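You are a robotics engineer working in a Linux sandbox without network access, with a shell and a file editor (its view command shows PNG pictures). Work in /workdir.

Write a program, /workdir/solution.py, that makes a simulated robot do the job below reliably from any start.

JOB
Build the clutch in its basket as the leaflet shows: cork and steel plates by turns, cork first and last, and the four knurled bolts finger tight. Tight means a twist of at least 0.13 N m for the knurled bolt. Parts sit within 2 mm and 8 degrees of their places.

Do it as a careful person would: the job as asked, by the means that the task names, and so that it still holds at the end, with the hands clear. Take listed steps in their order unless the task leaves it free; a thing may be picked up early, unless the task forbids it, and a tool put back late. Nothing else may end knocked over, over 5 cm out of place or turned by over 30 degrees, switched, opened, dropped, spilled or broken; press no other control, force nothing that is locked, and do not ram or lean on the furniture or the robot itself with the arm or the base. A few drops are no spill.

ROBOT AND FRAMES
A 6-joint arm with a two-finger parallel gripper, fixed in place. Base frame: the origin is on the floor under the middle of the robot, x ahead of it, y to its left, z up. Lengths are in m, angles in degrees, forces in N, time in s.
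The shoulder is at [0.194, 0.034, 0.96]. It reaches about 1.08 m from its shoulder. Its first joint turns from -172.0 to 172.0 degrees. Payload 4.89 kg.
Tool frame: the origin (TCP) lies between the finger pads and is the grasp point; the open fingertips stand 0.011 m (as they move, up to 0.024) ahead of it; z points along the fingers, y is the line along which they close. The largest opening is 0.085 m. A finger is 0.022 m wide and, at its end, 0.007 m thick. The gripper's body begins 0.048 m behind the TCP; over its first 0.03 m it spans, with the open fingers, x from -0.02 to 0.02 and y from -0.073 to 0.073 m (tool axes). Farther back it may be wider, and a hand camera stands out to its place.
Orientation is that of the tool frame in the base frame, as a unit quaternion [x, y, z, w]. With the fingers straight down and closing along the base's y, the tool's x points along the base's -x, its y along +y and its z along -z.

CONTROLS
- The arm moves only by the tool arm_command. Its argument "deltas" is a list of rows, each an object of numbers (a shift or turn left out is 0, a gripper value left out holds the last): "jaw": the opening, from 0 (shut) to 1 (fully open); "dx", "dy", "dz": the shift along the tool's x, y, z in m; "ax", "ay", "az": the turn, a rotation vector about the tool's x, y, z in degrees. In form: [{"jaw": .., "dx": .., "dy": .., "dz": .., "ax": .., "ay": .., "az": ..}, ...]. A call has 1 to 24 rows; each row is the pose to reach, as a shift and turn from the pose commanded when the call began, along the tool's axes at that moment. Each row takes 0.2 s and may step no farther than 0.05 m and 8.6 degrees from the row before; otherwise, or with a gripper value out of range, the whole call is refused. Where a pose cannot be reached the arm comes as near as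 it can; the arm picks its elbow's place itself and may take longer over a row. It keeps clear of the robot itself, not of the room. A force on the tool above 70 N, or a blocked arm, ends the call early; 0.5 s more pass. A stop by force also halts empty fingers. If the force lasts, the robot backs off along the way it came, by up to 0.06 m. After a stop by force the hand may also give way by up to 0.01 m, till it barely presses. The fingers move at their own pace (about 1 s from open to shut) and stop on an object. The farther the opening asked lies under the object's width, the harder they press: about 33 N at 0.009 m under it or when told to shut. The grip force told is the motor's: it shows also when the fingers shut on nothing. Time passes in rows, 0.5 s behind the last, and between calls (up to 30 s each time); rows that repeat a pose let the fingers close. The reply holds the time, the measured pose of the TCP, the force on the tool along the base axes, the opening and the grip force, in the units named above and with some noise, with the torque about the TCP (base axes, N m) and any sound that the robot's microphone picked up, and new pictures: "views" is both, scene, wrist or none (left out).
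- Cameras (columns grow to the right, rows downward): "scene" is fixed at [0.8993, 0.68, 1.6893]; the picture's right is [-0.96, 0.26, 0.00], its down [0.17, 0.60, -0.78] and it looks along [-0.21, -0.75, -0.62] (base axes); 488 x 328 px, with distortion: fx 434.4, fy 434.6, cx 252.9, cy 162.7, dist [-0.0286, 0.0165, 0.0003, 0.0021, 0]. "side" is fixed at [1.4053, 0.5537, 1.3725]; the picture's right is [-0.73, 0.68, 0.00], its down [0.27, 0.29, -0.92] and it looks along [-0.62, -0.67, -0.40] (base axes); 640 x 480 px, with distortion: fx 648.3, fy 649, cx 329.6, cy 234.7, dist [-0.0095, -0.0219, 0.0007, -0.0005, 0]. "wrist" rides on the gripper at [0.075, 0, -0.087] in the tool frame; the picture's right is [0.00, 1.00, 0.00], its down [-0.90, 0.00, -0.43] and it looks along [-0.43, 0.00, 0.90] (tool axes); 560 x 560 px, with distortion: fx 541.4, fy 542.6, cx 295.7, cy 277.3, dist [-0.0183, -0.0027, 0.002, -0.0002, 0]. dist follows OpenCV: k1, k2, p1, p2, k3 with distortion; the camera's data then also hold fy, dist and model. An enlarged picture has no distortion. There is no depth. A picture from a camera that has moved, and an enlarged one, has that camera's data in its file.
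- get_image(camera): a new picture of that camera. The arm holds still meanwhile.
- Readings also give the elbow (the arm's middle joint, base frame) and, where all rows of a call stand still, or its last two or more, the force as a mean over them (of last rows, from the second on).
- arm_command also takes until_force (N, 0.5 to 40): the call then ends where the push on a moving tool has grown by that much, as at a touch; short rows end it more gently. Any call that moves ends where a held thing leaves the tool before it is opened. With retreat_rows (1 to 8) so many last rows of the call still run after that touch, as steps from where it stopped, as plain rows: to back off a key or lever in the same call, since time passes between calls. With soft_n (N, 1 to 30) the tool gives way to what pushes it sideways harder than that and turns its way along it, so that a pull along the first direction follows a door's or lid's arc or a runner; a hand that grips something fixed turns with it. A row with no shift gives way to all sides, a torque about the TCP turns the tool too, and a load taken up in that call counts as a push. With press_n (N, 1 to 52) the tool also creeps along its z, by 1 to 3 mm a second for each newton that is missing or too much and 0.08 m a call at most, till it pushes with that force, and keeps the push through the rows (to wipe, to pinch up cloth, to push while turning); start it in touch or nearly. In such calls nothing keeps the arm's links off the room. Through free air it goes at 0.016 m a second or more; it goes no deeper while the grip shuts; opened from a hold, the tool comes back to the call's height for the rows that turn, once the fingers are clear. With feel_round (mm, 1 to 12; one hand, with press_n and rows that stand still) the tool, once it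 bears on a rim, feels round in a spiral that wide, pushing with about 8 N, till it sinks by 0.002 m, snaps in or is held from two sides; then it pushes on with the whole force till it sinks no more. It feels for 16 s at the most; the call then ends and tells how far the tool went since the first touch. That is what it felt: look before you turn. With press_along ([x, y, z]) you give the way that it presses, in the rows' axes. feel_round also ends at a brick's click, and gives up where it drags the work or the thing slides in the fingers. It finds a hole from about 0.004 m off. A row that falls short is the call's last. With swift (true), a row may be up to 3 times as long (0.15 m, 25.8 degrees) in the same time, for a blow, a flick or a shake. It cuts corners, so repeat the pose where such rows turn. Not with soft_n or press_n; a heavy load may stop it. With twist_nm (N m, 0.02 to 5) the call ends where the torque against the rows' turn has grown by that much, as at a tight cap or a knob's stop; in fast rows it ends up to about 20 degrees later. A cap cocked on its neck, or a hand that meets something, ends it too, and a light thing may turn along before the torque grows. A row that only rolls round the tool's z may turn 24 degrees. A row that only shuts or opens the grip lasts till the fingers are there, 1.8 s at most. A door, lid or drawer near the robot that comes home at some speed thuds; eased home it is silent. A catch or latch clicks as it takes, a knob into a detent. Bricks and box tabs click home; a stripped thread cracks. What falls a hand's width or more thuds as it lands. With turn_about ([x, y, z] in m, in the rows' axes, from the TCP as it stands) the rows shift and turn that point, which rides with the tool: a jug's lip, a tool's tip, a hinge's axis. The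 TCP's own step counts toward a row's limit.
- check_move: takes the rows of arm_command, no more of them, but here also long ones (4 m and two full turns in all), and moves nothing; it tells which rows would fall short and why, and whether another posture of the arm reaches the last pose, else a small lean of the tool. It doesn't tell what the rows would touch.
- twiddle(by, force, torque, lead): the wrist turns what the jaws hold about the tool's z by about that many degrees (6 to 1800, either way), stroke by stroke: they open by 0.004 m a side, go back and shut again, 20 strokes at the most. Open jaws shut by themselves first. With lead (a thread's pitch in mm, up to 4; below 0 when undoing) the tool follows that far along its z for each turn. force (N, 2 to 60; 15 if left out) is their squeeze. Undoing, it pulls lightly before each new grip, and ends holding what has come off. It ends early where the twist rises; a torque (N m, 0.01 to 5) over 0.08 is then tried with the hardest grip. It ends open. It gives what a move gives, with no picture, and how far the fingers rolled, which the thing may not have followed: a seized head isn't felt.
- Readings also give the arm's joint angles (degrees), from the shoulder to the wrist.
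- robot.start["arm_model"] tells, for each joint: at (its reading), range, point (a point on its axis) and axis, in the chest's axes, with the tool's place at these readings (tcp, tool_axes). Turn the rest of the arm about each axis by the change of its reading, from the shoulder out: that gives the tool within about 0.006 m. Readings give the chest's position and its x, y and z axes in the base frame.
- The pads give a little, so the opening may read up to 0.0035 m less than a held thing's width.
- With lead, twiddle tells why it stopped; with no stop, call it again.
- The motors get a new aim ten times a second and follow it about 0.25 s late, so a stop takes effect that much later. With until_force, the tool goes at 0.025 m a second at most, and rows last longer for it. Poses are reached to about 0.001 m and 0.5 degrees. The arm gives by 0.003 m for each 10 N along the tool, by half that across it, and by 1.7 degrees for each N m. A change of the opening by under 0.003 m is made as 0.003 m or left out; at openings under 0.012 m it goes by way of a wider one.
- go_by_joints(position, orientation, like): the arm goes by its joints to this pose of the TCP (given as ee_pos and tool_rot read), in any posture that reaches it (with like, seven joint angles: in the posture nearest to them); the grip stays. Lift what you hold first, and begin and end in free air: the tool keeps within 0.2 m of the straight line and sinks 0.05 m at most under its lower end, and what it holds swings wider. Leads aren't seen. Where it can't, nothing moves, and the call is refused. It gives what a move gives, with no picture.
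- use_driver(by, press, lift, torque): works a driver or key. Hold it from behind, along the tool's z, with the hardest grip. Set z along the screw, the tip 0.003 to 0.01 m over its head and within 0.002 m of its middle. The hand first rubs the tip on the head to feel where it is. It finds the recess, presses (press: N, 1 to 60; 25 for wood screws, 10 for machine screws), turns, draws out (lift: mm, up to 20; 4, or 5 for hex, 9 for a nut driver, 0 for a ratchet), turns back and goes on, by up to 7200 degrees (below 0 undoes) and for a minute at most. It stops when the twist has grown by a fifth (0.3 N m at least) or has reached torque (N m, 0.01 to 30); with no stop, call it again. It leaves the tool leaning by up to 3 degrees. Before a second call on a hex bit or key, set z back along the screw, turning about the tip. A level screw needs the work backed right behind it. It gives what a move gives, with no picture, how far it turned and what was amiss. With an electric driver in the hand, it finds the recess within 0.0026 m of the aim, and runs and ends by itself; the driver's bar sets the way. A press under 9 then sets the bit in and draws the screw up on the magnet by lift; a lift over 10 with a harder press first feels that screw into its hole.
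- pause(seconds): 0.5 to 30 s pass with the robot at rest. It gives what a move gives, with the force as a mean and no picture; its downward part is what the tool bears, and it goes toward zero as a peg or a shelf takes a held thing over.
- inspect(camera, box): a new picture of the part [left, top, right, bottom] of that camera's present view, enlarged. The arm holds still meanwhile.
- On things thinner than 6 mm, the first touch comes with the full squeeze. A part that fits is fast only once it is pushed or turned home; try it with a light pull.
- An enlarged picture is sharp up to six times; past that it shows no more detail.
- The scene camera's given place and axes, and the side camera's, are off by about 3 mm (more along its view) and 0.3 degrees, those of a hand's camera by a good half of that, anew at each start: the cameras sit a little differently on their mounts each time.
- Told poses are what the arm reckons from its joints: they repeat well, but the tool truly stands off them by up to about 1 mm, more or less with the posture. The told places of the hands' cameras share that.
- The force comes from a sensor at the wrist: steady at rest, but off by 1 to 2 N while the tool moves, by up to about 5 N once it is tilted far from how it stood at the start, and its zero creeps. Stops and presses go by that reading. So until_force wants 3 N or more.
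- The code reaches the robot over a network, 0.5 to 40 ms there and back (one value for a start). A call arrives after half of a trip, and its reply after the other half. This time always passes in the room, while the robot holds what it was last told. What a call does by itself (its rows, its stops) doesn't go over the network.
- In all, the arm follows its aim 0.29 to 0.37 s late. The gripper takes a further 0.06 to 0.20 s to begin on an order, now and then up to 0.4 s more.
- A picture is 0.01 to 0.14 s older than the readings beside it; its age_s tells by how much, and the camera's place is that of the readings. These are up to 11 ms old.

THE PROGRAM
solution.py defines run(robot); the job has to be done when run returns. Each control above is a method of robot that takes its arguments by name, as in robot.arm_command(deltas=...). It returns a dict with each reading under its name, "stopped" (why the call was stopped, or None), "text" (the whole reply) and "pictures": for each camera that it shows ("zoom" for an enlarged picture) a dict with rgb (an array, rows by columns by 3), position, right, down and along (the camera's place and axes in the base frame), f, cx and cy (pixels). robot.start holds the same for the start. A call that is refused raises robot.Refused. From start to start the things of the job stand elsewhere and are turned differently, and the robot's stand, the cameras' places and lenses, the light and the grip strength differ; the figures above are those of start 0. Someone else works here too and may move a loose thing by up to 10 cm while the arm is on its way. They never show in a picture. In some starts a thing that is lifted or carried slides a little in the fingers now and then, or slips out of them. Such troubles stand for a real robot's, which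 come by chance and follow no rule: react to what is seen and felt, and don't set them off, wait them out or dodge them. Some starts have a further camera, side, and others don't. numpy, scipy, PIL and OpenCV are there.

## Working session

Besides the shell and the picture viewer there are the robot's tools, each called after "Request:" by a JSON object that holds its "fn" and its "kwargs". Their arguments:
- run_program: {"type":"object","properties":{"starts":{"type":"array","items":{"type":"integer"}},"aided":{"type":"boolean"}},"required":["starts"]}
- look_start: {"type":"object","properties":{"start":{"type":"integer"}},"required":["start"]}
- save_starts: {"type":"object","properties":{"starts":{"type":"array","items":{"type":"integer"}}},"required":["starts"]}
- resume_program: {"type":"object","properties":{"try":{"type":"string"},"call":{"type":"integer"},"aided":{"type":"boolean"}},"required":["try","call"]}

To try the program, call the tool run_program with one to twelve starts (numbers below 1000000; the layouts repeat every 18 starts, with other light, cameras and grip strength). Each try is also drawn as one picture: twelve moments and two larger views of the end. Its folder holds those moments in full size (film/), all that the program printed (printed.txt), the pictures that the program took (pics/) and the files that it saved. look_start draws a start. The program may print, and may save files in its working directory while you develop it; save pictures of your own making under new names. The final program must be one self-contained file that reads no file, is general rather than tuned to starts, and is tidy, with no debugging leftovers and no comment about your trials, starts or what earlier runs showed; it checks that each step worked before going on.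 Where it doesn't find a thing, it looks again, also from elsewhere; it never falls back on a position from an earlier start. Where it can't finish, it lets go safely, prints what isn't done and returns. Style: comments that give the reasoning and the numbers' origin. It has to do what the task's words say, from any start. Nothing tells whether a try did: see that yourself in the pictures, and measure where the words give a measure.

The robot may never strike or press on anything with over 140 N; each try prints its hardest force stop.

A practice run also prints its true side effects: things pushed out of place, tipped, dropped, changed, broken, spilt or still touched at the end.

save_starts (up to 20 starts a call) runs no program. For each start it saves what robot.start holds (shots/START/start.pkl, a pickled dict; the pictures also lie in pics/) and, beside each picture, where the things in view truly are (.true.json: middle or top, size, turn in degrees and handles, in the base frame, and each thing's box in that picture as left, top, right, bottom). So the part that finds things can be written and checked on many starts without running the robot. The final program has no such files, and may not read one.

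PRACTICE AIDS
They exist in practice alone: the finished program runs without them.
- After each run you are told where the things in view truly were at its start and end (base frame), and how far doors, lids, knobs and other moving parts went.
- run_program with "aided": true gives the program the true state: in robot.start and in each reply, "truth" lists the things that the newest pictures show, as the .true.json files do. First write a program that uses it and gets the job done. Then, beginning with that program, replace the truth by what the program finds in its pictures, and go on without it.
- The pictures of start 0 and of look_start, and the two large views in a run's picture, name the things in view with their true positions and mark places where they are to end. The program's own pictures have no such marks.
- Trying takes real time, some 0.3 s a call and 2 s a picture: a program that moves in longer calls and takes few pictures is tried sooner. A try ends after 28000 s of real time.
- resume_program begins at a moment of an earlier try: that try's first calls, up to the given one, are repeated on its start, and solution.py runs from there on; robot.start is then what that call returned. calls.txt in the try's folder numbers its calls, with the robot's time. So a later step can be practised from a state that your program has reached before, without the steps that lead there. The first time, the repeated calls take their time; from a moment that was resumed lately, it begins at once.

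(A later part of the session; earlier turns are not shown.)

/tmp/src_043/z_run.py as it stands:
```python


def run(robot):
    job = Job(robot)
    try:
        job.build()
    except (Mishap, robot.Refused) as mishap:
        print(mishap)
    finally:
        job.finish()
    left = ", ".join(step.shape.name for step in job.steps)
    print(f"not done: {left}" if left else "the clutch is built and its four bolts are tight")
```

```bash
cd /workdir && cat src/c_vision.py
```

```text
# --------------------------------------------------------------------------------------------
# Pictures, and fitting shapes to them
# --------------------------------------------------------------------------------------------

class View:
    """A picture without distortion, with its camera. Only hand pictures have an opening."""

    def __init__(self, picture, mount=Pose(), opening=None, cast=None):
        self.f, self.centre = picture["f"], np.array([picture["cx"], picture["cy"]])
        self.rgb = picture["rgb"]
        self.matrix = np.array([[self.f, 0, self.centre[0]], [0, self.f, self.centre[1]], [0, 0, 1]])
        if "dist" in picture:
            given = self.matrix * [[1, 1, 1], [1, picture["fy"] / self.f, 1], [1, 1, 1]]
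            maps = cv2.initUndistortRectifyMap(given, np.array(picture["dist"]), None, self.matrix,
                                               self.rgb.shape[1::-1], cv2.CV_32FC1)
            self.rgb = cv2.remap(self.rgb, *maps, cv2.INTER_CUBIC, borderMode=cv2.BORDER_REPLICATE)
        axes = np.array([picture["right"], picture["down"], picture["along"]]).T
        self.told = Pose(1000 * np.array(picture["position"]), Rotation.from_matrix(axes).as_matrix())
        self.camera = self.told @ mount
        self.tool = self.told @ CAMERA.inverse()
        self.opening, self.cast = opening, cast

    def project(self, points):
        c = self.camera.local(points)
        return self.centre + self.f * c[..., :2] / c[..., 2:]

    def sample_shifted(self, image, points, shifts):
        """An image's values at the points (columns) after each shift (rows); 0 out of its frame."""
        points, shifts = (np.float32(v @ self.matrix.T).T for v in (self.camera.local(points), shifts @ self.camera.R))
        u, v, depth = points[:, None] + shifts[:, :, None]
        return cv2.remap(image, u / depth, v / depth, cv2.INTER_LINEAR)

    def on_plane(self, pixels, z):
        rays = (pixels - self.centre) / self.f @ self.camera.R[:, :2].T + self.camera.axis
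        return self.camera.p + rays * (z - self.camera.p[2]) / rays[..., 2:]

    def scale(self, point):
        """Pixels to the millimetre at a point."""
        return self.f / self.camera.local(point)[2]

    def frames(self, pixels, margin=3):
        return ((pixels > margin) & (pixels < np.array(self.rgb.shape[1::-1]) - margin)).all(-1)

    def behind_fingers(self, points, margin=0.5):
        hidden = np.zeros(points.shape[:-1], bool)
        if self.opening is not None:
            eye = self.tool.local(self.camera.p)
            ray = self.tool.local(points) - eye + 1e-6
            for low, high in finger_boxes(self.opening):
                a, b = (low - margin - eye) / ray, (high + margin - eye) / ray
                enter = np.minimum(a, b).max(-1)
                hidden |= (enter < np.maximum(a, b).min(-1)) & (enter < 1)
        return hidden

    @functools.lru_cache(maxsize=10)
    def smooth(self, blur):
        return cv2.GaussianBlur(self.rgb.astype(np.float32), (0, 0), blur)

    @functools.lru_cache(maxsize=4)
    def grain(self, blur):
        """The direction of the edges (as cosine and sine of twice their normal's angle), with a
        length of 1 at a clear edge and 0 where there is none, spread out by a blur."""
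        gx, gy = (cv2.Sobel(self.smooth(max(0.8, blur / 2)), cv2.CV_32F, *d) for d in ((1, 0), (0, 1)))
        xx, yy, xy = (gx * gx).sum(2), (gy * gy).sum(2), (gx * gy).sum(2)
        faint = (36 / max(1, blur / 2)) ** 2
        return cv2.GaussianBlur(np.dstack([xx - yy, 2 * xy]) / (xx + yy + faint)[..., None], (0, 0), blur)

    def tints(self):
        """Red against green, blue against green, and brightness, as logarithms."""
        r, g, b = np.moveaxis(np.log(self.smooth(0.8) + 4), 2, 0)
        return np.dstack([r - g, b - g, g])

    def own_cast(self):
        """The light's and camera's colour cast, from the green bench, whose tints are -0.2 and
        -0.25 where steel shows grey. A warm or cold cast hardly changes their sum."""
        tints = self.tints().reshape(-1, 3)
        red, blue, light = tints.T
        green = (red + blue < -0.32) & (abs(red - blue) < 0.6) & (light > 3.6)
        return np.median(tints[green], 0) + [0.2, 0.25, 0] if green.mean() > 0.02 else np.array([0, 0, 4.7])

    def labels(self):
        """The material at each pixel. The limits lie midway between the materials' tints."""
        cast = self.own_cast() if self.cast is None else self.cast
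        red, blue, light = np.moveaxis(self.tints() - cast, 2, 0)
        grey = (abs(red - 0.01) < 0.11) & (blue > -0.13)
        labels = np.select(
            [(red > 0.36) & (blue > -0.45 * red),
             (light < -0.75) & (blue > -0.3) & (red > -0.16) | (light < -1.15) & (blue > -0.4),
             (red < -0.1) & (blue < -0.13) & (blue > -0.5),
             grey & (light < -0.12),
             grey,
             blue < -1.15,
             (red > 0.05) & (blue < np.maximum(0.3 * light - 0.62, -0.7)),
             (red > 0.17) & (blue > -1.3 * red),
             (red > 0.12) & (blue < -0.24)],
            [RED, BLACK, GREEN, DARK, GREY, YELLOW, BRASS, BROWN, WOOD], MIXED).astype(np.uint8)
        for box in [] if self.opening is None else finger_boxes(self.opening):
            corners = self.tool(list(itertools.product(*(box + [[-1.5], [1.5]]).T)))
            # What lies beside or behind the lens is out of the picture anyway.
            corners += np.outer(np.clip(10 - self.camera.local(corners)[:, 2], 0, None), self.camera.axis)
            cv2.fillConvexPoly(labels, cv2.convexHull(self.project(corners).astype(np.int32)), UNSEEN)
        return labels

    def silhouette(self, thing, margin=0.0):
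        points = thing.skin
        pixels = self.project(points[self.camera.local(points)[:, 2] > 20])
        mask = np.zeros(self.rgb.shape[:2], np.uint8)
        u, v = pixels[self.frames(pixels, 0)].astype(int).T
        mask[v, u] = 1
        scale = self.f / max(self.camera.local(points)[:, 2].min(), 80)
        size = 2 * round((0.6 * thing.shape.mesh + margin) * scale) + 1
        return cv2.dilate(mask, cv2.getStructuringElement(cv2.MORPH_ELLIPSE, (size, size))) > 0


def sample(image, pixels):
    pixels = pixels.astype(np.float32)
    return cv2.remap(image, pixels[..., 0], pixels[..., 1], cv2.INTER_LINEAR,
                     borderMode=cv2.BORDER_REPLICATE)


def visible_edges(view, shape, pose, others=(), creases=True, most=900):
    """The shape's edge samples that the camera sees, and which of them are outlines.
    `others` are things that may stand in the way."""
    point, _, n, m = shape.edges.transpose(1, 0, 2)
    sight = unit(pose.local(view.camera.p) - point)
    front_n, front_m = (n * sight).sum(1) > 0, (m * sight).sum(1) > 0
    outline = front_n != front_m
    keep = outline | (creases & front_n & front_m & ((n * m).sum(1) < 0.85))
    keep = np.flatnonzero(keep)[:most]  # the samples are stored in random order
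    edges, outline, sight = shape.edges[keep], outline[keep], sight[keep]

    world = pose(edges[:, 0])
    keep = view.frames(view.project(world)) & ~view.behind_fingers(world)
    start = edges[:, 0] + 1.5 * shape.cell * unit(edges[:, 2] + edges[:, 3])
    rays = start[:, None] + np.geomspace(1, 90, 48)[:, None] * sight[:, None]
    keep &= ~shape.holds(rays).any(1)
    for other in others:
        if level_distance(other.pose.p, pose.p) < other.shape.radius + shape.radius + 30:
            keep[keep] = ~other.shape.blocks((other.pose.inverse() @ pose)(rays[keep, 4:]))
    return edges[keep], outline[keep]


def picture_normals(view, pose, edges):
    """The pixels of edge samples, and the directions across the edges there."""
    pixel = view.project(pose(edges[:, 0]))
    along = unit(view.project(pose(edges[:, 0] + 0.1 * edges[:, 1])) - pixel)
    return pixel, along[:, ::-1] * [1, -1]


def find_edges(view, pixel, normal, reach):
    """Looks across each model edge, `reach` pixels either way, for a picture edge that runs
    the same way. Gives its offset, and a weight from 0 (none) to 1 (clear)."""
    steps = np.linspace(-1, 1, 17) * max(reach, 2.5)
    blur = 0.8 * 1.5 ** max(0, round(np.log(reach / 4) / np.log(1.5)))
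    line, image = pixel[:, None] + steps[:, None] * normal[:, None], view.smooth(blur)
    # Scaled so that a step edge gives about its height in grey levels at any blur.
    across, aslant = (
        1.25 * np.hypot(blur, 1.2) * np.linalg.norm(sample(image, line + d) - sample(image, line - d), axis=2)
        for d in (normal[:, None], normal[:, None, ::-1] * [1, -1]))
    left, mid, right = across[:, :-2], across[:, 1:-1], across[:, 2:]
    # Contrast counts only up to a point, so a near edge wins over a stronger one farther off.
    clear = np.clip(mid - 1.5 * aslant[:, 1:-1], 0, None)
    clear = clear ** 2 / (clear ** 2 + 15 ** 2) * (mid >= left) * (mid >= right)
    best = np.argmax(clear * mid ** 0.25 * np.exp(-(steps[1:-1] / steps[-1]) ** 2), axis=1)
    left, mid, right, clear = (v[np.arange(len(best)), best] for v in (left, mid, right, clear))
    between = np.clip(0.5 * (left - right) / np.minimum(left - 2 * mid + right, -1e-6), -1, 1)
    return steps[best + 1] + between * (steps[1] - steps[0]), clear


def edge_terms(view, shape, pose, reach, others):
    """Per edge sample: the point, how a shift of it changes its misfit, the misfit (mm across
    the line of sight) and the weight."""
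    edges, outline = visible_edges(view, shape, pose, others, creases=reach < 2.5)
    if not len(edges):
        return np.zeros((0, 3)), np.zeros((0, 3)), np.zeros(0), np.zeros(0)
    pixel, normal = picture_normals(view, pose, edges)
    scale = view.scale(pose(shape.middle))
    offset, clear = find_edges(view, pixel, normal, reach * scale)
    # A picture edge belongs to the nearest model edge that runs the same way, as with the
    # upper and lower edge of a thin plate.
    found = pixel + offset[:, None] * normal
    rival = cKDTree(pixel).query(found, np.minimum(np.arange(1, 5), len(pixel)))[1]
    apart = abs(((found[:, None] - pixel[rival]) * normal[rival]).sum(2))
    parallel = abs((normal[rival] * normal[:, None]).sum(2)) > 0.95
    clear = clear * ~(parallel & (apart < abs(offset[:, None]) - 0.25 * scale)).any(1)
    points = pose(edges[:, 0])
    slope = np.stack([((view.project(points + 0.01 * e) - pixel) * normal).sum(1)
                      for e in (X, Y, Z)], 1) / (0.01 * scale)
    misfit = offset / scale
    weight = clear * np.where(outline, 1, 0.7) / (1 + (misfit / max(0.4 * reach, 0.4 / scale)) ** 2)
    return points, slope, misfit, weight


EDGE_NOISE = 0.6  # mm; neighbouring samples err alike, so each counts for less than its scatter


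def refine(views, shape, pose, play, others=(), reaches=(3, 2, 1.2, 0.7, 0.5)):
    """Moves a pose till the shape's edges lie on those of the pictures. `play` tells how far
    it may be off: level, in height, in tilt and in yaw."""
    level, height, tilt, yaw = play
    stiffness = np.diag(1 / np.array([level, level, height, tilt, tilt, yaw]) ** 2)
    moved = np.zeros(6)
    for reach in np.repeat(reaches, 2):
        middle = pose(shape.middle)
        terms = [edge_terms(view, shape, pose, reach, others) for view in views]
        points, slope, misfit, weight = map(np.concatenate, zip(*terms))
        J = np.hstack([slope, np.radians(np.cross(points - middle, slope))])
        Jw = J.T * weight / EDGE_NOISE ** 2
        step = np.linalg.solve(Jw @ J + stiffness, Jw @ misfit - stiffness @ moved)
        if not shape.period:
            step[3:] -= pose.axis * (step[3:] @ pose.axis)
        moved += step
        pose = pose.turned(turn(step[3:]), middle) + step[:3]
    return pose


def support(views, shape, pose, others=(), within=0.5):
    """The share of the shape's visible outline that has a picture edge on it."""
    found = [np.zeros(5)]  # so that a few samples alone prove nothing
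    for view in views:
        edges, _ = visible_edges(view, shape, pose, others, creases=False)
        if len(edges):
            near = max(within * view.scale(pose(shape.middle)), 1.0)
            offset, clear = find_edges(view, *picture_normals(view, pose, edges), 1.5 * near)
            found.append(clear * (abs(offset) < near))
    return float(np.concatenate(found).mean())


def colour_share(views, shape, pose, others, colours):
    """The share of the shape's visible surface that has one of the colours."""
    points = pose(shape.skin[:400])
    hits = [np.zeros(3)]
    for view in views:
        rays = points[:, None] + np.arange(3, 60, 1.5)[:, None] * unit(view.camera.p - points)[:, None]
        pixels = view.project(points)
        seen = view.frames(pixels)
        for other in others:
            if level_distance(other.pose.p, pose.p) < other.shape.radius + shape.radius + 30:
                seen &= ~other.shape.blocks(other.pose.local(rays))
        labels = view.labels[tuple(np.rint(pixels[seen]).astype(int).T[::-1])]
        hits.append(np.isin(labels[labels != UNSEEN], colours))
    return float(np.concatenate(hits).mean())


def best_guesses(views, shape, guesses, shifts, blur, others=(), count=4):
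    """Tries each guessed pose at each shift, by edges and colour; gives the best few.
    `shifts` may also be a function that gives them for a pose."""
    maps = [(view, view.grain(round(max(blur * view.scale(guesses[0](shape.middle)), 0.8), 1)),
             cv2.blur(np.isin(view.labels, shape.colours).astype(np.float32), (3, 3))) for view in views]

    def at_its_best(pose):
        tried = shifts(pose) if callable(shifts) else shifts
        score = np.zeros(len(tried))
        for view, grain, paint in maps:
            edges = visible_edges(view, shape, pose, others, most=160)[0][:70]
            if len(edges) > 10:
                _, normal = picture_normals(view, pose, edges)
                double = np.stack([normal[:, 0] ** 2 - normal[:, 1] ** 2, 2 * normal.prod(1)], 1)
                grains = view.sample_shifted(grain, pose(edges[:, 0]), tried)
                score += grains.reshape(len(score), -1) @ np.float32(double.ravel()) / len(edges)
                score += 0.5 * view.sample_shifted(paint, pose(shape.skin[:40]), tried).mean(1)
        return -score.max(), pose + tried[score.argmax()]
    return [pose for _, pose in sorted(map(at_its_best, guesses), key=first)[:count]]


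def calibrate(views, pose):
    """Fits the camera's place on its mount together with the basket's pose, from views of the
    basket with the tool turned and leaning in different ways."""
    # The task gives the mount's error as about 1.5 mm and 0.15 degrees.
    stiffness = np.diag(1 / np.array([20, 20, 20, 0.05, 0.05, 3, 2, 2, 2, 0.2, 0.2, 0.2]) ** 2)
    moved, mount = np.zeros(12), Pose()
    for reach in np.repeat((4, 3, 2, 1.2, 0.7, 0.5), 2):
        H, g = stiffness.copy(), -stiffness @ moved
        for view in views:
            points, slope, misfit, weight = edge_terms(view, BASKET, pose, reach, ())
            eye = view.camera
            J = np.hstack([slope, np.radians(np.cross(points - pose.p, slope)), -slope @ eye.R,
                           -np.radians(np.cross(points - eye.p, slope)) @ eye.R])
            Jw = J.T * weight / EDGE_NOISE ** 2
            H, g = H + Jw @ J, g + Jw @ misfit
        step = np.linalg.solve(H, g)
        moved += step
        pose = pose.turned(turn(step[3:6]), pose.p) + step[:3]
        mount = mount @ Pose(step[6:9], turn(step[9:]))
        for view in views:
            view.camera = view.told @ mount
    return upright(pose.p, pose.yaw), mount
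```

```bash
cd /workdir && cat src/d_bench.py
```

```text
# --------------------------------------------------------------------------------------------
# Finding the things on the bench
# --------------------------------------------------------------------------------------------

LARGE = (PRESSURE_PLATE, HUB, CORK, STEEL, WASHER)  # what may lie on top comes first
SMALL = (SPRING, BOLT, BUTTON)
LIKELY = 0.3  # right poses have a likeness of 0.45 to 0.95, empty places of under 0.2


def tilts(*angles, step):
    """Turns that lay the upright axis over by these angles, toward all sides."""
    return [turn(heading(a), angle) for angle in angles
            for a in np.linspace(0, 360, max(1, round(360 * np.sin(np.radians(angle)) / step)), False)]


def lattice(level, step, heights=(0,)):
    across = np.arange(-level, level + step / 2, step)
    return np.array(list(itertools.product(across, across, heights)), float)


def likeness(views, shape, pose, others):
    """How well a pose explains the pictures, from 0 to 1: by edges, less where the colour is
    wrong. Half a part in its own colour is enough, as bright metal mirrors what is round it."""
    colour = colour_share(views, shape, pose, others, shape.colours)
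    return support(views, shape, pose, others) * min(1, 0.2 + 1.6 * colour)


def resting(shape, R, point):
    """The pose, so turned, whose middle is over a point and whose lowest part is level with it."""
    points = (shape.skin - shape.middle) @ R.T
    return Pose(point - R @ shape.middle - Z * points[:, 2].min(), R)


def levelled(shape, pose):
    """A part that shows within a few degrees of upright (or upside down) stands on a level
    face; that tells more than the pictures do about a small one."""
    up = Z * np.sign(pose.axis[2])
    if angle_between(pose.axis, up) > (5 if shape.radius < 20 else 0):
        return pose
    return pose.turned(swing(pose.axis, up), pose(shape.middle))


def small_tilts(shape):
    return tilts(0, 22, 48, 70, 90, step=21) + ([] if shape is SPRING else tilts(112, 180, step=30))


def settled(views, shape, pose, others):
    """The pose that fits the pictures, from a rough one whose turn about its axis is unknown."""
    if shape in SMALL:
        return refine(views, shape, pose, (3, 3, 12, 12), others, (2, 1.2, 0.7))
    pose = refine(views, shape, pose, (4, 5, 6, 0.1), others, (4, 2.6))
    if shape.period:
        turned = [pose @ upright(0 * Z, a) for a in np.arange(0, shape.period, 3)]
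        pose, = best_guesses(views, shape, turned, lattice(1, 1), 1.0, others, 1)
    return refine(views, shape, pose, (3, 4, 4, 4), others, (2, 1.2, 0.7))


def identify(views, shape, spot, others):
    """How a part lies that shows over a spot of the bench's top: its likeness and pose."""
    def fit(guess):
        pose = settled(views, shape, guess, others)
        sunk = pose(shape.skin)[:, 2].min() < spot[2] - 3
        return likeness(views, shape, pose, others) * (0.5 if sunk else 1), pose

    if shape in SMALL:
        guesses = [resting(shape, R, spot) for R in small_tilts(shape)]
        guesses = best_guesses(views, shape, guesses, lattice(7.5, 1.5, range(0, 23, 2)), 0.9, others, 6)
        return max(map(fit, guesses), key=first)
    fits = []
    for lying in (tilts(0, step=1), tilts(8, 17, step=8)):
        if all(like < 0.55 for like, _ in fits):
            guesses = [resting(shape, R, spot + Z * lift) for R in lying for lift in (0, BOARD_TOP, RAIL_TOP)]
            fits += map(fit, best_guesses(views, shape, guesses, lattice(10, 2, (0, 3)), 1.6, others, len(fits) + 1))
    return max(fits, key=first)


def find_fallen(views, shape, clutch, furniture, loose):
    """How a part lies that fell on the clutch or against it: its likeness and pose. Every tilt
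    of it is lowered over every spot that has no known part, till it touches something."""
    half, basket = 210, clutch[0].pose
    cells = basket.p + lattice(half, 1)
    tops = [thing.shape.top[thing.shape.cell_of(thing.pose.local(cells))] + thing.pose.p[2] for thing in clutch + furniture]
    ground = np.max(tops, 0).clip(basket.p[2]).reshape(2 * half + 1, -1)
    spots = lattice(65 + shape.radius, 2 if shape.radius < 20 else 3)
    for thing in loose:
        if thing.shape is shape:
            spots = spots[np.linalg.norm((basket.p + spots - thing.centre)[:, :2], axis=1) > shape.radius / 2]

    def rise(points):
        i, j = np.moveaxis(np.int32(points[..., :2] - basket.p[:2] + half + 0.5).clip(0, 2 * half), -1, 0)
        return ground[i, j] - points[..., 2]

    def lowered(spots, pose):
        # So coarse a guess may land on a tooth that the real part just misses.
        ranks = [-3] if shape in SMALL else [-3, -12]
        rises = np.partition(rise(spots[:, None] + pose(shape.skin[:100])), ranks)
        return np.concatenate([spots + np.outer(rises[:, rank], Z) for rank in ranks])

    def fit(guess):
        pose = settled(views, shape, guess, clutch)
        # A fit that lies inside something is wrong, or is of a plate that is already built in.
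        sunk = np.mean(rise(pose(shape.skin)) > (1.5 if shape in (CORK, STEEL) else 3)) > 0.2
        return likeness(views, shape, pose, clutch) * (0.4 if sunk else 1), pose

    if shape is HUB:  # its posts and splines show too much for their turn to be left open
        lying = [R @ turn(Z, a) for R in tilts(0, 8, 17, 27, 39, step=10) for a in range(0, 90, 10)]
    else:
        lying = small_tilts(shape) if shape in SMALL else tilts(0, 8, 17, 27, 37, 47, 57, 67, 77, step=10)
    lying, guesses = [resting(shape, R, basket(BASKET_RIM * Z)) for R in lying], []
    # The clutch's own circles draw the guesses to its middle. So the spots round it are tried
    # by themselves, and only a few guesses are taken at any one place.
    inner = np.linalg.norm(spots, axis=1) < 0.6 * shape.radius + 15
    for zone, most in (spots[inner], 14), (spots[~inner], 26):
        for pose in best_guesses(views, shape, lying, functools.partial(lowered, zone),
                                 1.2 if shape in SMALL else 2, count=len(lying)) if len(zone) else []:
            alike = sum(np.linalg.norm(pose(shape.middle) - other(shape.middle)) < shape.radius / 2 for other in guesses)
            if alike < 5 and len(guesses) < most:
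                guesses.append(pose)
    for kept in (6, 3, 1):  # the better fits go on, as the height settles only slowly
        fits = sorted(map(fit, guesses), key=first)[-kept:]
        guesses = [pose for _, pose in fits]
    return fits[0]


# How a part shows from above: its colours, the heights at which it may show, the ring that it
# fills and the ring that it leaves free.
MARKS = {PRESSURE_PLATE: ([BRASS, YELLOW], (6, 20), (0, 50), (56, 62)),
         HUB: ([GREY, DARK], (6,), (0, 50), (56, 62)),
         CORK: ([BROWN], (6, 20), (43, 52), (30, 38)),
         STEEL: ([GREY, DARK], (6, 20), (43, 51), (28, 35)),
         WASHER: ([BRASS, YELLOW], (6, 20), (11, 17), (20, 24)),
         SPRING: ([YELLOW], (12, 20), (0, 8), (18, 23)),
         BOLT: ([BLACK, DARK], (12, 20, 32), (0, 8), (20, 25)),
         BUTTON: ([GREY], (12, 20, 32), (0, 6), (16, 21))}


class Plan:
    """A piece of the bench from above, put together from the labels of several pictures.
    Rows run along the x axis of `frame`, whose origin is the piece's middle."""
    CELL = 2.0

    def __init__(self, views, frame, depth, width):
        self.views, self.frame = views, frame
        self.size = np.int32([depth / self.CELL, width / self.CELL])
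        self.labels = [view.labels.copy() for view in views]

    def place(self, cell, height=0.0):
        return self.frame([*self.CELL * (cell - self.size / 2), height])

    def cells(self, points):
        return np.int32(np.rint(self.frame.local(points)[:, :2] / self.CELL + self.size / 2))

    def hide(self, thing, margin=1.0):
        for view, labels in zip(self.views, self.labels):
            labels[view.silhouette(thing, margin)] = UNSEEN

    def keep_to(self, outline):
        """Paints over all that lies beyond an outline: the floor is as grey as steel."""
        for view, labels in zip(self.views, self.labels):
            u, v = np.meshgrid(*map(np.arange, labels.shape[::-1]))
            cells = self.cells(view.on_plane(np.dstack([u, v]), self.frame.p[2]).reshape(-1, 3))
            inside = outline[tuple(np.clip(cells, 0, self.size - 1).T)]
            labels[inside.reshape(labels.shape) == 0] = GREEN

    def share(self, colours, height):
        """Per cell, the share of the pictures that show one of the colours at that height."""
        hits = seen = np.zeros(self.size, np.uint8)
        table = np.uint8(np.isin(np.arange(256), colours))
        for view, labels in zip(self.views, self.labels):
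            origin, row, column = (view.camera.local(self.place(np.array(cell), height))
                                   for cell in ((0, 0), (1, 0), (0, 1)))
            warped = cv2.warpPerspective(
                labels, view.matrix @ np.array([column - origin, row - origin, origin]).T,
                self.size[::-1], flags=cv2.INTER_NEAREST | cv2.WARP_INVERSE_MAP)
            hits, seen = hits + cv2.LUT(warped, table), seen + (warped != UNSEEN)
        return np.float32(hits) / np.maximum(seen, 1)

    def ring(self, share, inner, outer):
        """The mean of a map over a ring round each cell."""
        n = int(outer / self.CELL) + 1
        radius = self.CELL * np.hypot(*np.mgrid[-n:n + 1, -n:n + 1])
        kernel = np.float32((radius >= inner) & (radius <= outer))
        return cv2.filter2D(share, -1, kernel / kernel.sum(), borderType=cv2.BORDER_CONSTANT)

    def spots(self, shape):
        """The spots of the bench's top over which the shape's mark shows, the clearest first."""
        colours, heights, filled, free = MARKS[shape]
        shares = [self.share(colours, height) for height in heights]
        score = np.max([self.ring(s, *filled) - 0.7 * self.ring(s, *free) for s in shares], 0)
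        while score.max() > 0.22:
            cell = np.array(np.unravel_index(score.argmax(), score.shape))
            yield self.place(cell), score.max()
            cv2.circle(score, cell[::-1], int(max(filled[1], 18) / self.CELL), 0, -1)

    def views_of(self, point, radius, count=3):
        """The pictures that show most of what is round a point, the nearest first."""
        round_it = point + [r * heading(a) for r in (radius, radius / 2) for a in range(0, 360, 30)]

        def shown(view):
            pixels = view.project(round_it)
            u, v = np.int32(pixels[view.frames(pixels)]).T
            return (view.labels[v, u] != UNSEEN).sum() / len(round_it)
        views = sorted(self.views, key=lambda v: np.linalg.norm(v.camera.p - point) / 3000 - shown(v))
        return views[:1] + [view for view in views[1:count] if shown(view) > 0.3]


def bench_top(plan, base):
    """The cells that belong to the bench (all that its green encloses) and can be reached."""
    parts, _ = ndimage.label(cv2.blur(plan.share([GREEN], 0), (7, 7)) > 0.9)
    green = np.argwhere(parts == np.bincount(parts.ravel(), minlength=2)[1:].argmax() + 1)
    top, reached = np.zeros((2, *plan.size), np.uint8)
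    cv2.fillConvexPoly(top, cv2.convexHull(np.int32(green[:, ::-1])), 1)
    cv2.circle(reached, plan.cells(base[None])[0, ::-1], int(REACH / plan.CELL), 1, -1)
    return top * reached


def find_leaflet(plan):
    """The leaflet's stand, as a list of one or none: paper that hides more of the bench than
    any part does, and whose straight edge toward the robot is its foot."""
    patch = cv2.blur(plan.share([GREY, DARK, RED, BLACK, BRASS, BROWN, MIXED], 0), (5, 5)) > 0.7
    parts, _ = ndimage.label(ndimage.binary_opening(patch, np.ones((9, 9))))
    large = plan.CELL ** 2 * np.bincount(parts.ravel()) > 1.5 * np.pi * HUB.radius ** 2
    # Its drawings, in the parts' own colours, leave holes in the paper.
    whole = ndimage.binary_opening(ndimage.binary_fill_holes(patch), np.ones((9, 9)))
    points = plan.CELL * (np.argwhere(ndimage.binary_propagation(large[parts] & (parts > 0), mask=whole)) - plan.size / 2)
    if not len(points):
        return []

    def front(yaw):
        ahead = points @ heading(yaw)[:2]
        return points[ahead > np.percentile(ahead, 99.8) - 6]
    yaw = max(np.arange(-50, 50, 0.5), key=lambda a: len(front(a)))
    ahead, along = (front(yaw) @ turn(Z, yaw)[:2, :2]).T
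    foot = upright(0 * Z, yaw) @ Pose([ahead.max() + 3, (along.min() + along.max()) / 2, 0])
    return [Thing(LEAFLET, plan.frame @ foot)]


def find_boards(plan, others):
    """The wooden boards: of each size the rectangle that holds most wood, with green round it."""
    wood, green = (cv2.resize(plan.share([colour], BOARD_TOP), None, fx=0.5, fy=0.5,
                              interpolation=cv2.INTER_AREA) for colour in (WOOD, GREEN))
    cell, boards, yaws = 2 * plan.CELL, [], np.arange(0, 180, 4)
    for shapes, count in (([RACK], 2), ([PEG_BOARD, BOLT_BOARD, WASHER_BOARD], 3)):
        n = int(shapes[0].radius / cell) + 5
        cells = cell * np.dstack([*np.mgrid[-n:n + 1, -n:n + 1], np.zeros((2 * n + 1,) * 2)])
        scores = []
        for yaw in yaws:
            beyond = (abs(cells @ turn(Z, yaw)) - shapes[0].skin.max(0))[..., :2].max(2)
            inside, rim = (np.float32(m / m.sum()) for m in (beyond < 0, (beyond > 0) & (beyond < 9)))
            scores.append(cv2.filter2D(wood - 2 * green, -1, inside) + cv2.filter2D(green - wood, -1, rim) / 2)
        scores = np.array(scores)
        for _ in range(count):
            if scores.max() < 0.4:
                break
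            yaw, *at = np.unravel_index(scores.argmax(), scores.shape)
            pose = upright(plan.place(2 * np.array(at) + 0.5), plan.frame.yaw + yaws[yaw])
            views, fits = plan.views_of(pose.p, shapes[0].radius, 4), []
            for shape in shapes:
                guesses = [pose @ upright(0 * Z, half + a) for half in range(0, shape.period, 180) for a in (-2, 0, 2)]
                guess, = best_guesses(views, shape, guesses, lattice(20, 2), 2, others, 1)
                fits.append(Thing(shape, refine(views, shape, guess, (4, 0.1, 0.01, 2), others, (2.4, 1.5))))
            boards.append(max(fits, key=lambda t: support(views, t.shape, t.pose, others)))
            taken = cv2.convexHull(plan.cells(boards[-1].skin)[:, ::-1] // 2)
            taken = cv2.dilate(cv2.fillConvexPoly(np.zeros(wood.shape, np.uint8), taken, 1), np.ones((3, 3))) > 0
            wood[taken] = scores[:, taken] = 0
    return boards


def find_parts(plan, shape, count, others):
    """Up to so many parts of a shape, the surest first. They are hidden in the plan, so that
    their colours don't mislead the search for the next shape."""
    found = []
    for spot, mark in itertools.islice(plan.spots(shape), count + (5 if shape in SMALL else 2)):
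        if sum(t.sure > 1.6 for t in found) == count:
            break
        like, pose = identify(plan.views_of(spot, shape.radius + 8), shape, spot, others)
        thing = Thing(shape, pose, mark + like)
        note("  ", shape.name, spot.round(), round(mark, 2), thing.centre.round(), round(like, 2))  #D
        if thing.sure > 0.8 and all(np.linalg.norm(thing.centre - t.centre) > 10 for t in found):
            found.append(thing)
    found = sorted(found, key=lambda thing: -thing.sure)[:count]
    for thing in found:
        plan.hide(thing)
    return found


def bare_spots(plan, top):
    """Spots of the bench's top, each with the radius within which all is green."""
    green = np.uint8(cv2.blur(plan.share([GREEN], 0), (3, 3)) > 0.5) * top
    clear = plan.CELL * cv2.distanceTransform(green, cv2.DIST_L2, 5)
    return [(plan.place(cell), clear[tuple(cell)]) for cell in 6 * np.argwhere(clear[::6, ::6] > 30)]


def find_things(views, basket, base, known, wanted):
    """Surveys the bench: gives its furniture (leaflet and boards), the loose parts and the
    bare spots."""
    plan = Plan(views, basket @ Pose(-70 * X), 760, 1560)
    top = bench_top(plan, base)
    plan.keep_to(top)
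    bare = bare_spots(plan, top)
    for thing in known:
        plan.hide(thing)
    furniture = find_leaflet(plan)
    for thing in furniture:
        plan.hide(thing, 6)
    furniture += find_boards(plan, known)
    loose = []
    for shape in LARGE + SMALL:
        if wanted[shape]:
            loose += find_parts(plan, shape, wanted[shape], known + loose)
    return furniture, loose, bare


def lies_on(upper, lower):
    """Whether, seen from above, one thing hides a piece of the other."""
    if upper is lower or level_distance(upper.centre, lower.centre) > 130:
        return False
    a, b = upper.skin, lower.skin
    gap, below = cKDTree(b[:, :2]).query(a[:, :2], distance_upper_bound=1.2)
    over = np.isfinite(gap)
    return over.sum() > 5 and np.mean(a[over, 2] - b[below[over], 2]) > 1


def basket_in(view, guess, base):
    """Looks for the basket's red, square base plate near a guess. Gives the middle of the red,
    and the basket's pose (x toward the robot) or None."""
    red = cv2.morphologyEx(np.uint8(view.labels == RED), cv2.MORPH_OPEN, np.ones((3, 3)))
    points = view.on_plane(np.argwhere(red)[:, ::-1], guess[2])
    points = points[np.linalg.norm(points - guess, axis=1) < 170]
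    if len(points) < 100:
        return guess, None
    middle, sides, yaw = cv2.minAreaRect(np.float32(points[:, :2]))
    middle, eye = np.append(middle, guess[2]), view.camera.p
    # Its apparent size tells how far below the camera it really is.
    pose = upright(eye + (middle - eye) * BASE_SIDE / max(sides) - 7 * Z,
                   yaw + 90 * round(wrap(bearing(base - middle) - yaw) / 90))
    pose = refine([view], BASKET, pose, (5, 15, 0.1, 3), reaches=(5, 3, 2, 1.2))
    return middle, pose if support([view], BASKET, pose, within=1) > LIKELY else None
```

```bash
cd /workdir && cat src/e_plan.py; cat src/z_run.py; cat dev/build.py
```

```text
# --------------------------------------------------------------------------------------------
# Planning grasps and ways
# --------------------------------------------------------------------------------------------

# Behind the fingers: the gripper's body as the task gives it, its thicker back, and the camera.
HAND = np.array([[(-20, -73, -78), (20, 73, -48)], [(-40, -45, -190), (40, 45, -70)],
                 [(58, -17, -118), (99, 17, -78)]])
HOUSING = 70.0  # a ball of this radius holds a wrist motor
RELEASE = 2.0  # each finger backs off by this much to let go


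def hand_boxes(opening, spread=0.0):
    return np.concatenate([finger_boxes(opening, spread), HAND])


def lowest(tool, boxes):
    """The height of the lowest corner of boxes that ride on the tool."""
    return tool.p[2] + (boxes * tool.R[2]).min(1).sum(1).min()


class Room:
    """What the hand has to keep clear of: the bench's top, and points all over the things."""

    def __init__(self, kinematics, floor, things, thinned=1):
        self.kinematics, self.floor = kinematics, floor
        self.points = cKDTree(np.concatenate([thing.skin[::thinned] for thing in things]))

    def gap(self, tool, boxes, enough, spare=4):
        """How far boxes on the tool, and the wrist, stay from everything, up to `enough`.
        A pose out of reach has no gap."""
        if not self.kinematics.allows(tool, spare):
            return 0.0
        wrist = self.points.query(self.kinematics.housings(tool), distance_upper_bound=2 * HOUSING)[0]
        gap = min(enough, lowest(tool, boxes) - self.floor, wrist.min() - HOUSING)
        for low, high in boxes:
            if gap <= 0:
                return 0.0
            near = self.points.query_ball_point(tool((low + high) / 2), np.linalg.norm(high - low) / 2 + gap,
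                                                return_sorted=False)
            if near:
                p = tool.local(self.points.data[near])
                gap = min(gap, np.linalg.norm(np.maximum(low - p, p - high).clip(0), axis=1).min())
        return gap

    def arch(self, start, end, boxes, aside=0 * Z):
        """The corners of the lowest way up, across and down that keeps 12 mm clear, or None.
        Carried low, a part that slips doesn't fall far. After its first 50 mm, the rise may
        slant `aside`."""
        for height in self.floor + np.geomspace(20, 420, 22):
            a, b = (pose + Z * max(0, height - pose.p[2]) for pose in (start, end))
            across = [start + Z * min(a.p[2] - start.p[2], 50), a + aside, b] if aside.any() else [a, b]
            poses = itertools.chain(across, *(self.kinematics.path(*pair, 20) for pair in itertools.pairwise(across)))
            if all(self.gap(pose, boxes, 12, 2.5) >= 12 for pose in poses):
                corners = [start, *across, end]
                return [pose for pose, after in itertools.pairwise(corners) if (pose.p != after.p).any()
                        or (pose.R != after.R).any()] + [end]
        return None

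    def way(self, start, end, boxes, home):
        """The corners of a clear way, or None. At the edge of its reach the arm can't go
        straight up or straight across; then the way leads through `home`."""
        def to_home(pose):
            asides = [far * heading(a) for far in (0, 70, 160) for a in range(0, 360, 45 if far else 360)]
            return next(filter(None, (self.arch(pose, home, boxes, aside) for aside in asides)), None)

        corners = self.arch(start, end, boxes)
        if corners is None:
            out, back = to_home(start), to_home(end)
            corners = out and back and out + back[-2::-1]
        return corners and corners[1:]


class Grasp:
    """A tool pose in a part's frame, with the part's width there and a cost: 0 is a deep,
    straight hold, and about 10 stands for as much risk as 30 degrees of lean. Fingers that
    shut farther than `least` don't have the part. With `grope` they go on by up to that much,
    to feel for what it lies on."""

    def __init__(self, point, closing, pointing, depth, width, cost, least=None, grope=0.0):
        R = np.array([np.cross(closing, pointing), closing, pointing]).T
        self.tool = Pose(point + pointing * (depth - fingertip(width)), R)
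        self.width, self.cost, self.grope = width, cost, grope
        self.least = least or max(width - 4, width / 2)


# Where the large parts are held: radius and height of the spot, its bearings, the width there,
# and how far the tips go past it. The plates are wider than the hand opens, so they are pinched
# across their wall at a tab or tooth; the hub is held across two posts, the pressure plate by
# its boss with the fingers between the holes.
HOLDS = {WASHER: (0, 1, range(0, 180, 10), 35.6, (3, 2)),
         HUB: (0, 40, (45, 135), 61.8, (7,)),
         CORK: (49.65, 1.5, range(0, 360, 45), 18.5, (3.5, 2.3)),
         STEEL: (45.35, 1, range(0, 360, 45), 14.1, (3, 1.8)),
         PRESSURE_PLATE: (0, 10, (0, 90), 22.7, (4.5,))}
# Radius and thickness of their outer rims.
RIMS = {WASHER: (17.8, 2), HUB: (52.4, FLANGE), CORK: (53, 3), STEEL: (52.4, 2), PRESSURE_PLATE: (52.4, 4)}
# The small parts are held by a cylinder: its lower and upper end, and its width. The thin ones
# serve for taking a part out of a tight spot.
BARRELS = {BUTTON: [(STEM, 18.5, 17.0), (1, STEM, 9.2)],
           SPRING: [(0, 24, 16.1)],
           BOLT: [(16.7, 26.3, HEAD), (1.2, SHANK, 5.9)]}


def grasps(part):
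    """The ways to hold a part as it lies."""
    shape, up = part.shape, part.pose.R[2]
    if shape in HOLDS:
        radius, height, bearings, width, depths = HOLDS[shape]
        ways = list(itertools.product((0, -10, 10, -20, 20), [0], depths)) + [(0, 6, depths[0]), (0, -6, depths[0])]
        # For a part that lies flat, the fingers go right down on the face underneath. Their blunt
        # ends then bite on a cork plate's 3 mm but ride up on 2 mm; that takes a pad's corner.
        if shape is CORK:
            ways += [(0, 0, -0.5)]
        elif shape in (WASHER, STEEL):
            ways += [(slant, 10.5 * np.sign(slant), depth) for slant in (-15, -10, 10, 15) for depth in (2.5, -0.5, -1.5)]
        for a, sign, (slant, aside, depth) in itertools.product(bearings, (1, -1), ways):
            closing, pointing = heading(a), turn(heading(a), slant) @ -Z * np.sign(up[2])
            # `depth` is that of the 22 mm wide pad's lower corner; at the spot less is left.
            left = depth - (11 - abs(aside)) * abs(np.sin(np.radians(slant)))
            if depth < 0 or shape.height - height + left > 2.7:
                yield Grasp(radius * closing + height * Z + aside * np.cross(closing, pointing), sign * closing,
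                            pointing, left, width, 4 * (depths[0] - left) + 1.5 * abs(aside), grope=6 * (depth < 0))
        return
    for foot, top, width in BARRELS[shape]:
        line = np.linspace(foot, top, 41)[:, None] * Z
        middle = line.mean(0)
        for a, slant in itertools.product(bearing(up) + np.arange(0, 360, 15), range(-180, 180, 9)):
            closing = heading(a)
            pointing = turn(closing, slant) @ -Z
            if abs(closing @ up) > 0.55 or angle_between(pointing, -up) > 58:
                continue
            axes = np.array([pointing, np.cross(closing, pointing)]).T
            deep, wide = ((line - middle) @ axes).T
            wider = (shape.skin[shape.skin @ closing > width / 2 + 0.5] - middle) @ axes
            for depth, aside in itertools.product((7, 5.5, 4, 2.5, 1, -0.5, -2, -4), (0, -2.5, 2.5, -5, 5, -8, 8)):
                # The pads touch the cylinder along a line; the more of it, the firmer the hold.
                held = (top - foot) * np.mean((deep < depth - 0.5) & (abs(wide - aside) < 10))
                if held > (5 if len(wider) else 3) and not ((wider[:, 0] < depth + 1) & (abs(wider[:, 1] - aside) < 12)).any():
                    cost = 2 * max(0, 9 - held) + 0.2 * abs(aside) + 15 * abs(closing @ up) + 8 * (len(wider) > 0)
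                    yield Grasp(middle + aside * axes[:, 1], closing, pointing, depth, width, cost)


def rough_grasps(part):
    """Holds that serve only for laying a part elsewhere. A large one that stands steeply is
    pinched by the faces of its rim. A small one that lies hemmed in is taken across in any
    direction, though it may turn as the fingers shut."""
    shape, up = part.shape, part.pose.R[2]
    if shape in LARGE:
        radius, thickness = RIMS[shape]
        for a, sign, slant in itertools.product(range(0, 360, 15), (1, -1), range(-30, 31, 15)):
            yield Grasp(radius * heading(a) + Z * thickness / 2, sign * Z, -heading(a + slant), 9, thickness, abs(slant) / 5)
        return
    heavy = Z * np.mean(BARRELS[shape][0][:2])
    level = unit(np.cross(up, unit(np.cross(Z, up)) if abs(up[2]) < 0.9 else X))
    for a, slant, aside in itertools.product(range(0, 360, 10), range(-30, 31, 15), range(-6, 7, 3)):
        closing = turn(up, a) @ level
        pointing = turn(closing, slant) @ -up
        sideways = np.cross(closing, pointing)
        across = (shape.skin[abs((shape.skin - heavy) @ sideways - aside) < 11] - heavy) @ closing
        point = heavy + aside * sideways + closing * (across.min() + across.max()) / 2
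        for depth in 6, 3:
            width = np.ptp(across)
            yield Grasp(point, closing, pointing, depth, width, 10 - depth + abs(aside) + width / 2, least=3)


def lean_cost(up):
    """Leaning costs more and more, and the camera had better be on the upper side.
    `up` is the upright direction in the tool's axes, or several of them."""
    return (np.degrees(np.arccos(np.clip(-up[..., 2], -1, 1))) / 10) ** 2 + 6 * np.maximum(0, -up[..., 0])


def tightness(gap):
    """The cost of coming close: poses are right to about half a millimetre."""
    return np.inf if gap < 0.3 else 6 / gap - 2


def flipped(shape, pose):
    return pose.turned(turn(pose.R[:, 0], 180), pose(shape.middle))


def spins(shape, pose):
    """The poses that are the same for a part as the given one."""
    ends = [pose, flipped(shape, pose)] if shape is SPRING else [pose]
    return [end @ upright(0 * Z, a) for end in ends for a in range(0, 360, shape.period or 15)]


def plan_release(room, start, hold, width, places):
    """Of the places for a part that is held so, the one that is best to reach and to let go
    at, coming from the tool pose `start`; gives cost and place."""
    kinematics, boxes = room.kinematics, hand_boxes(width, RELEASE)
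    roll, options = kinematics.joints(start)[5], []
    for place in places:
        tool = place @ hold
        if tool.axis[2] < -0.45 and kinematics.allows(tool) and kinematics.allows(tool + 80 * Z):
            options.append((lean_cost(tool.R[2]) + abs(kinematics.joints(tool)[5] - roll) / 90, place))
    best = np.inf, None
    for cost, place in sorted(options, key=first):
        if cost < best[0]:
            best = min(best, (cost + tightness(room.gap(place @ hold, boxes, 3)), place), key=first)
    return best


def plan_grasp(room, part, choice, places, attempt):
    """The best grasp of a choice by which a part can be taken from where it is to one of the
    places, with the fingers' spread for taking it; or None. In later attempts chance has a
    growing say, so that a hold that failed isn't tried over and over."""
    if not places:
        return None
    ups, options, dice = np.array([place.R[2] for place in places]), [], np.random.default_rng(attempt)
    for grasp in choice:
        arrival = lean_cost(ups @ grasp.tool.R).min()
        cost = grasp.cost + lean_cost(part.pose.R[2] @ grasp.tool.R) + dice.uniform(0, 5 * attempt)
        options.append((cost + arrival, arrival, grasp))
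    best_cost, best = 90 + 3 * attempt, None
    for least, arrival, grasp in sorted(options, key=first):
        if least >= best_cost - 1:
            break
        tool = part.pose @ grasp.tool
        if not room.kinematics.allows(tool + 70 * Z):
            continue
        tight, spread = min((tightness(room.gap(tool, hand_boxes(grasp.width, spread), 3)) + extra, spread)
                            for spread, extra in ([(2, 0)] if grasp.grope else [(4.5, 0), (2, 3)]))
        if least + tight < best_cost - 1:
            cost = least + tight - arrival + plan_release(room, tool, grasp.tool, grasp.width, places)[0]
            if cost < best_cost:
                best_cost, best = cost, (grasp, spread)
    note("   grasp cost", round(best_cost, 1), "of", len(options))  #D
    return best


def plan_views(room, start, point, distance):
    """Two tool poses for looking at a point: steeply from above, yet about 35 degrees apart,
    so that they tell its height."""
    kinematics, boxes, options = room.kinematics, hand_boxes(OPEN), []
    for side, lean in itertools.product(range(0, 360, 30), (43, 25, 7, -11, -29)):
        tool = view_pose(point, distance, side, lean)
        if room.gap(tool, boxes, 15, 6) >= 15:
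            options.append((tool, kinematics.joints(tool)[5], abs(lean - STRAIGHT_DOWN)))
    roll = kinematics.joints(start)[5]

    def cost(pair):
        (a, roll_a, slant_a), (b, roll_b, slant_b) = pair
        apart = angle_between(a.R @ CAMERA_AXIS, b.R @ CAMERA_AXIS)
        return ((slant_a ** 2 + slant_b ** 2) / 40 + 3 * max(0, 35 - apart)
                + (abs(roll_a - roll) + abs(roll_b - roll_a)) / 15)
    return [tool for tool, _, _ in min(itertools.permutations(options, 2), key=cost, default=options)]


def run(robot):
    job = Job(robot)
    try:
        job.build()
    except job.troubles as trouble:
        print(trouble)
    if job.groups:  # until the basket is found, the hand is empty and stays high
        job.finish()
    left = ", ".join(step.shape.name for step in job.steps)
    print(f"not done: {left}" if left else "the clutch is built and its four bolts are tight")
"""build.py [final] [stop=N] [resume=path] [exp=file]"""
import sys,glob,re
a=dict(x.split('=') if '=' in x else (x,1) for x in sys.argv[1:])
src=''.join(open(f).read() for f in sorted(glob.glob('/workdir/src/[a-y]_*.py')))
if 'final' in a:
    src=''.join(l for l in src.splitlines(True) if not l.rstrip().endswith('#D'))+open('/workdir/src/z_run.py').read()
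else:
    res=a.get('resume'); res=res and '/workdir/'+res
    src+=open('/workdir/dev/wrap.py').read()+f"\nSTOP_AT={a.get('stop',99)}\nMAX_ATTEMPT={a.get('tries',5)}\nRESUME={res!r}\nEXPERIMENT=None\n"
    if 'noscrew' in a: src+='Job.screw=lambda self,step,bolt:bolt\n'
    if 'chaos' in a: src+=f"CHAOS_STEPS=[{a.get('at','')}]\n_chaos({a['chaos']})\n"
    if 'lay' in a: src+=f"_lay([{a['lay']}])\n"
    if 'twist' in a: src+=f"_twist([{a['twist']}])\n"
    if 'exp' in a: src+=open(a['exp']).read()+'\nEXPERIMENT=experiment\n'
open('/workdir/solution.py','w').write(src); compile(src,'s','exec')
```

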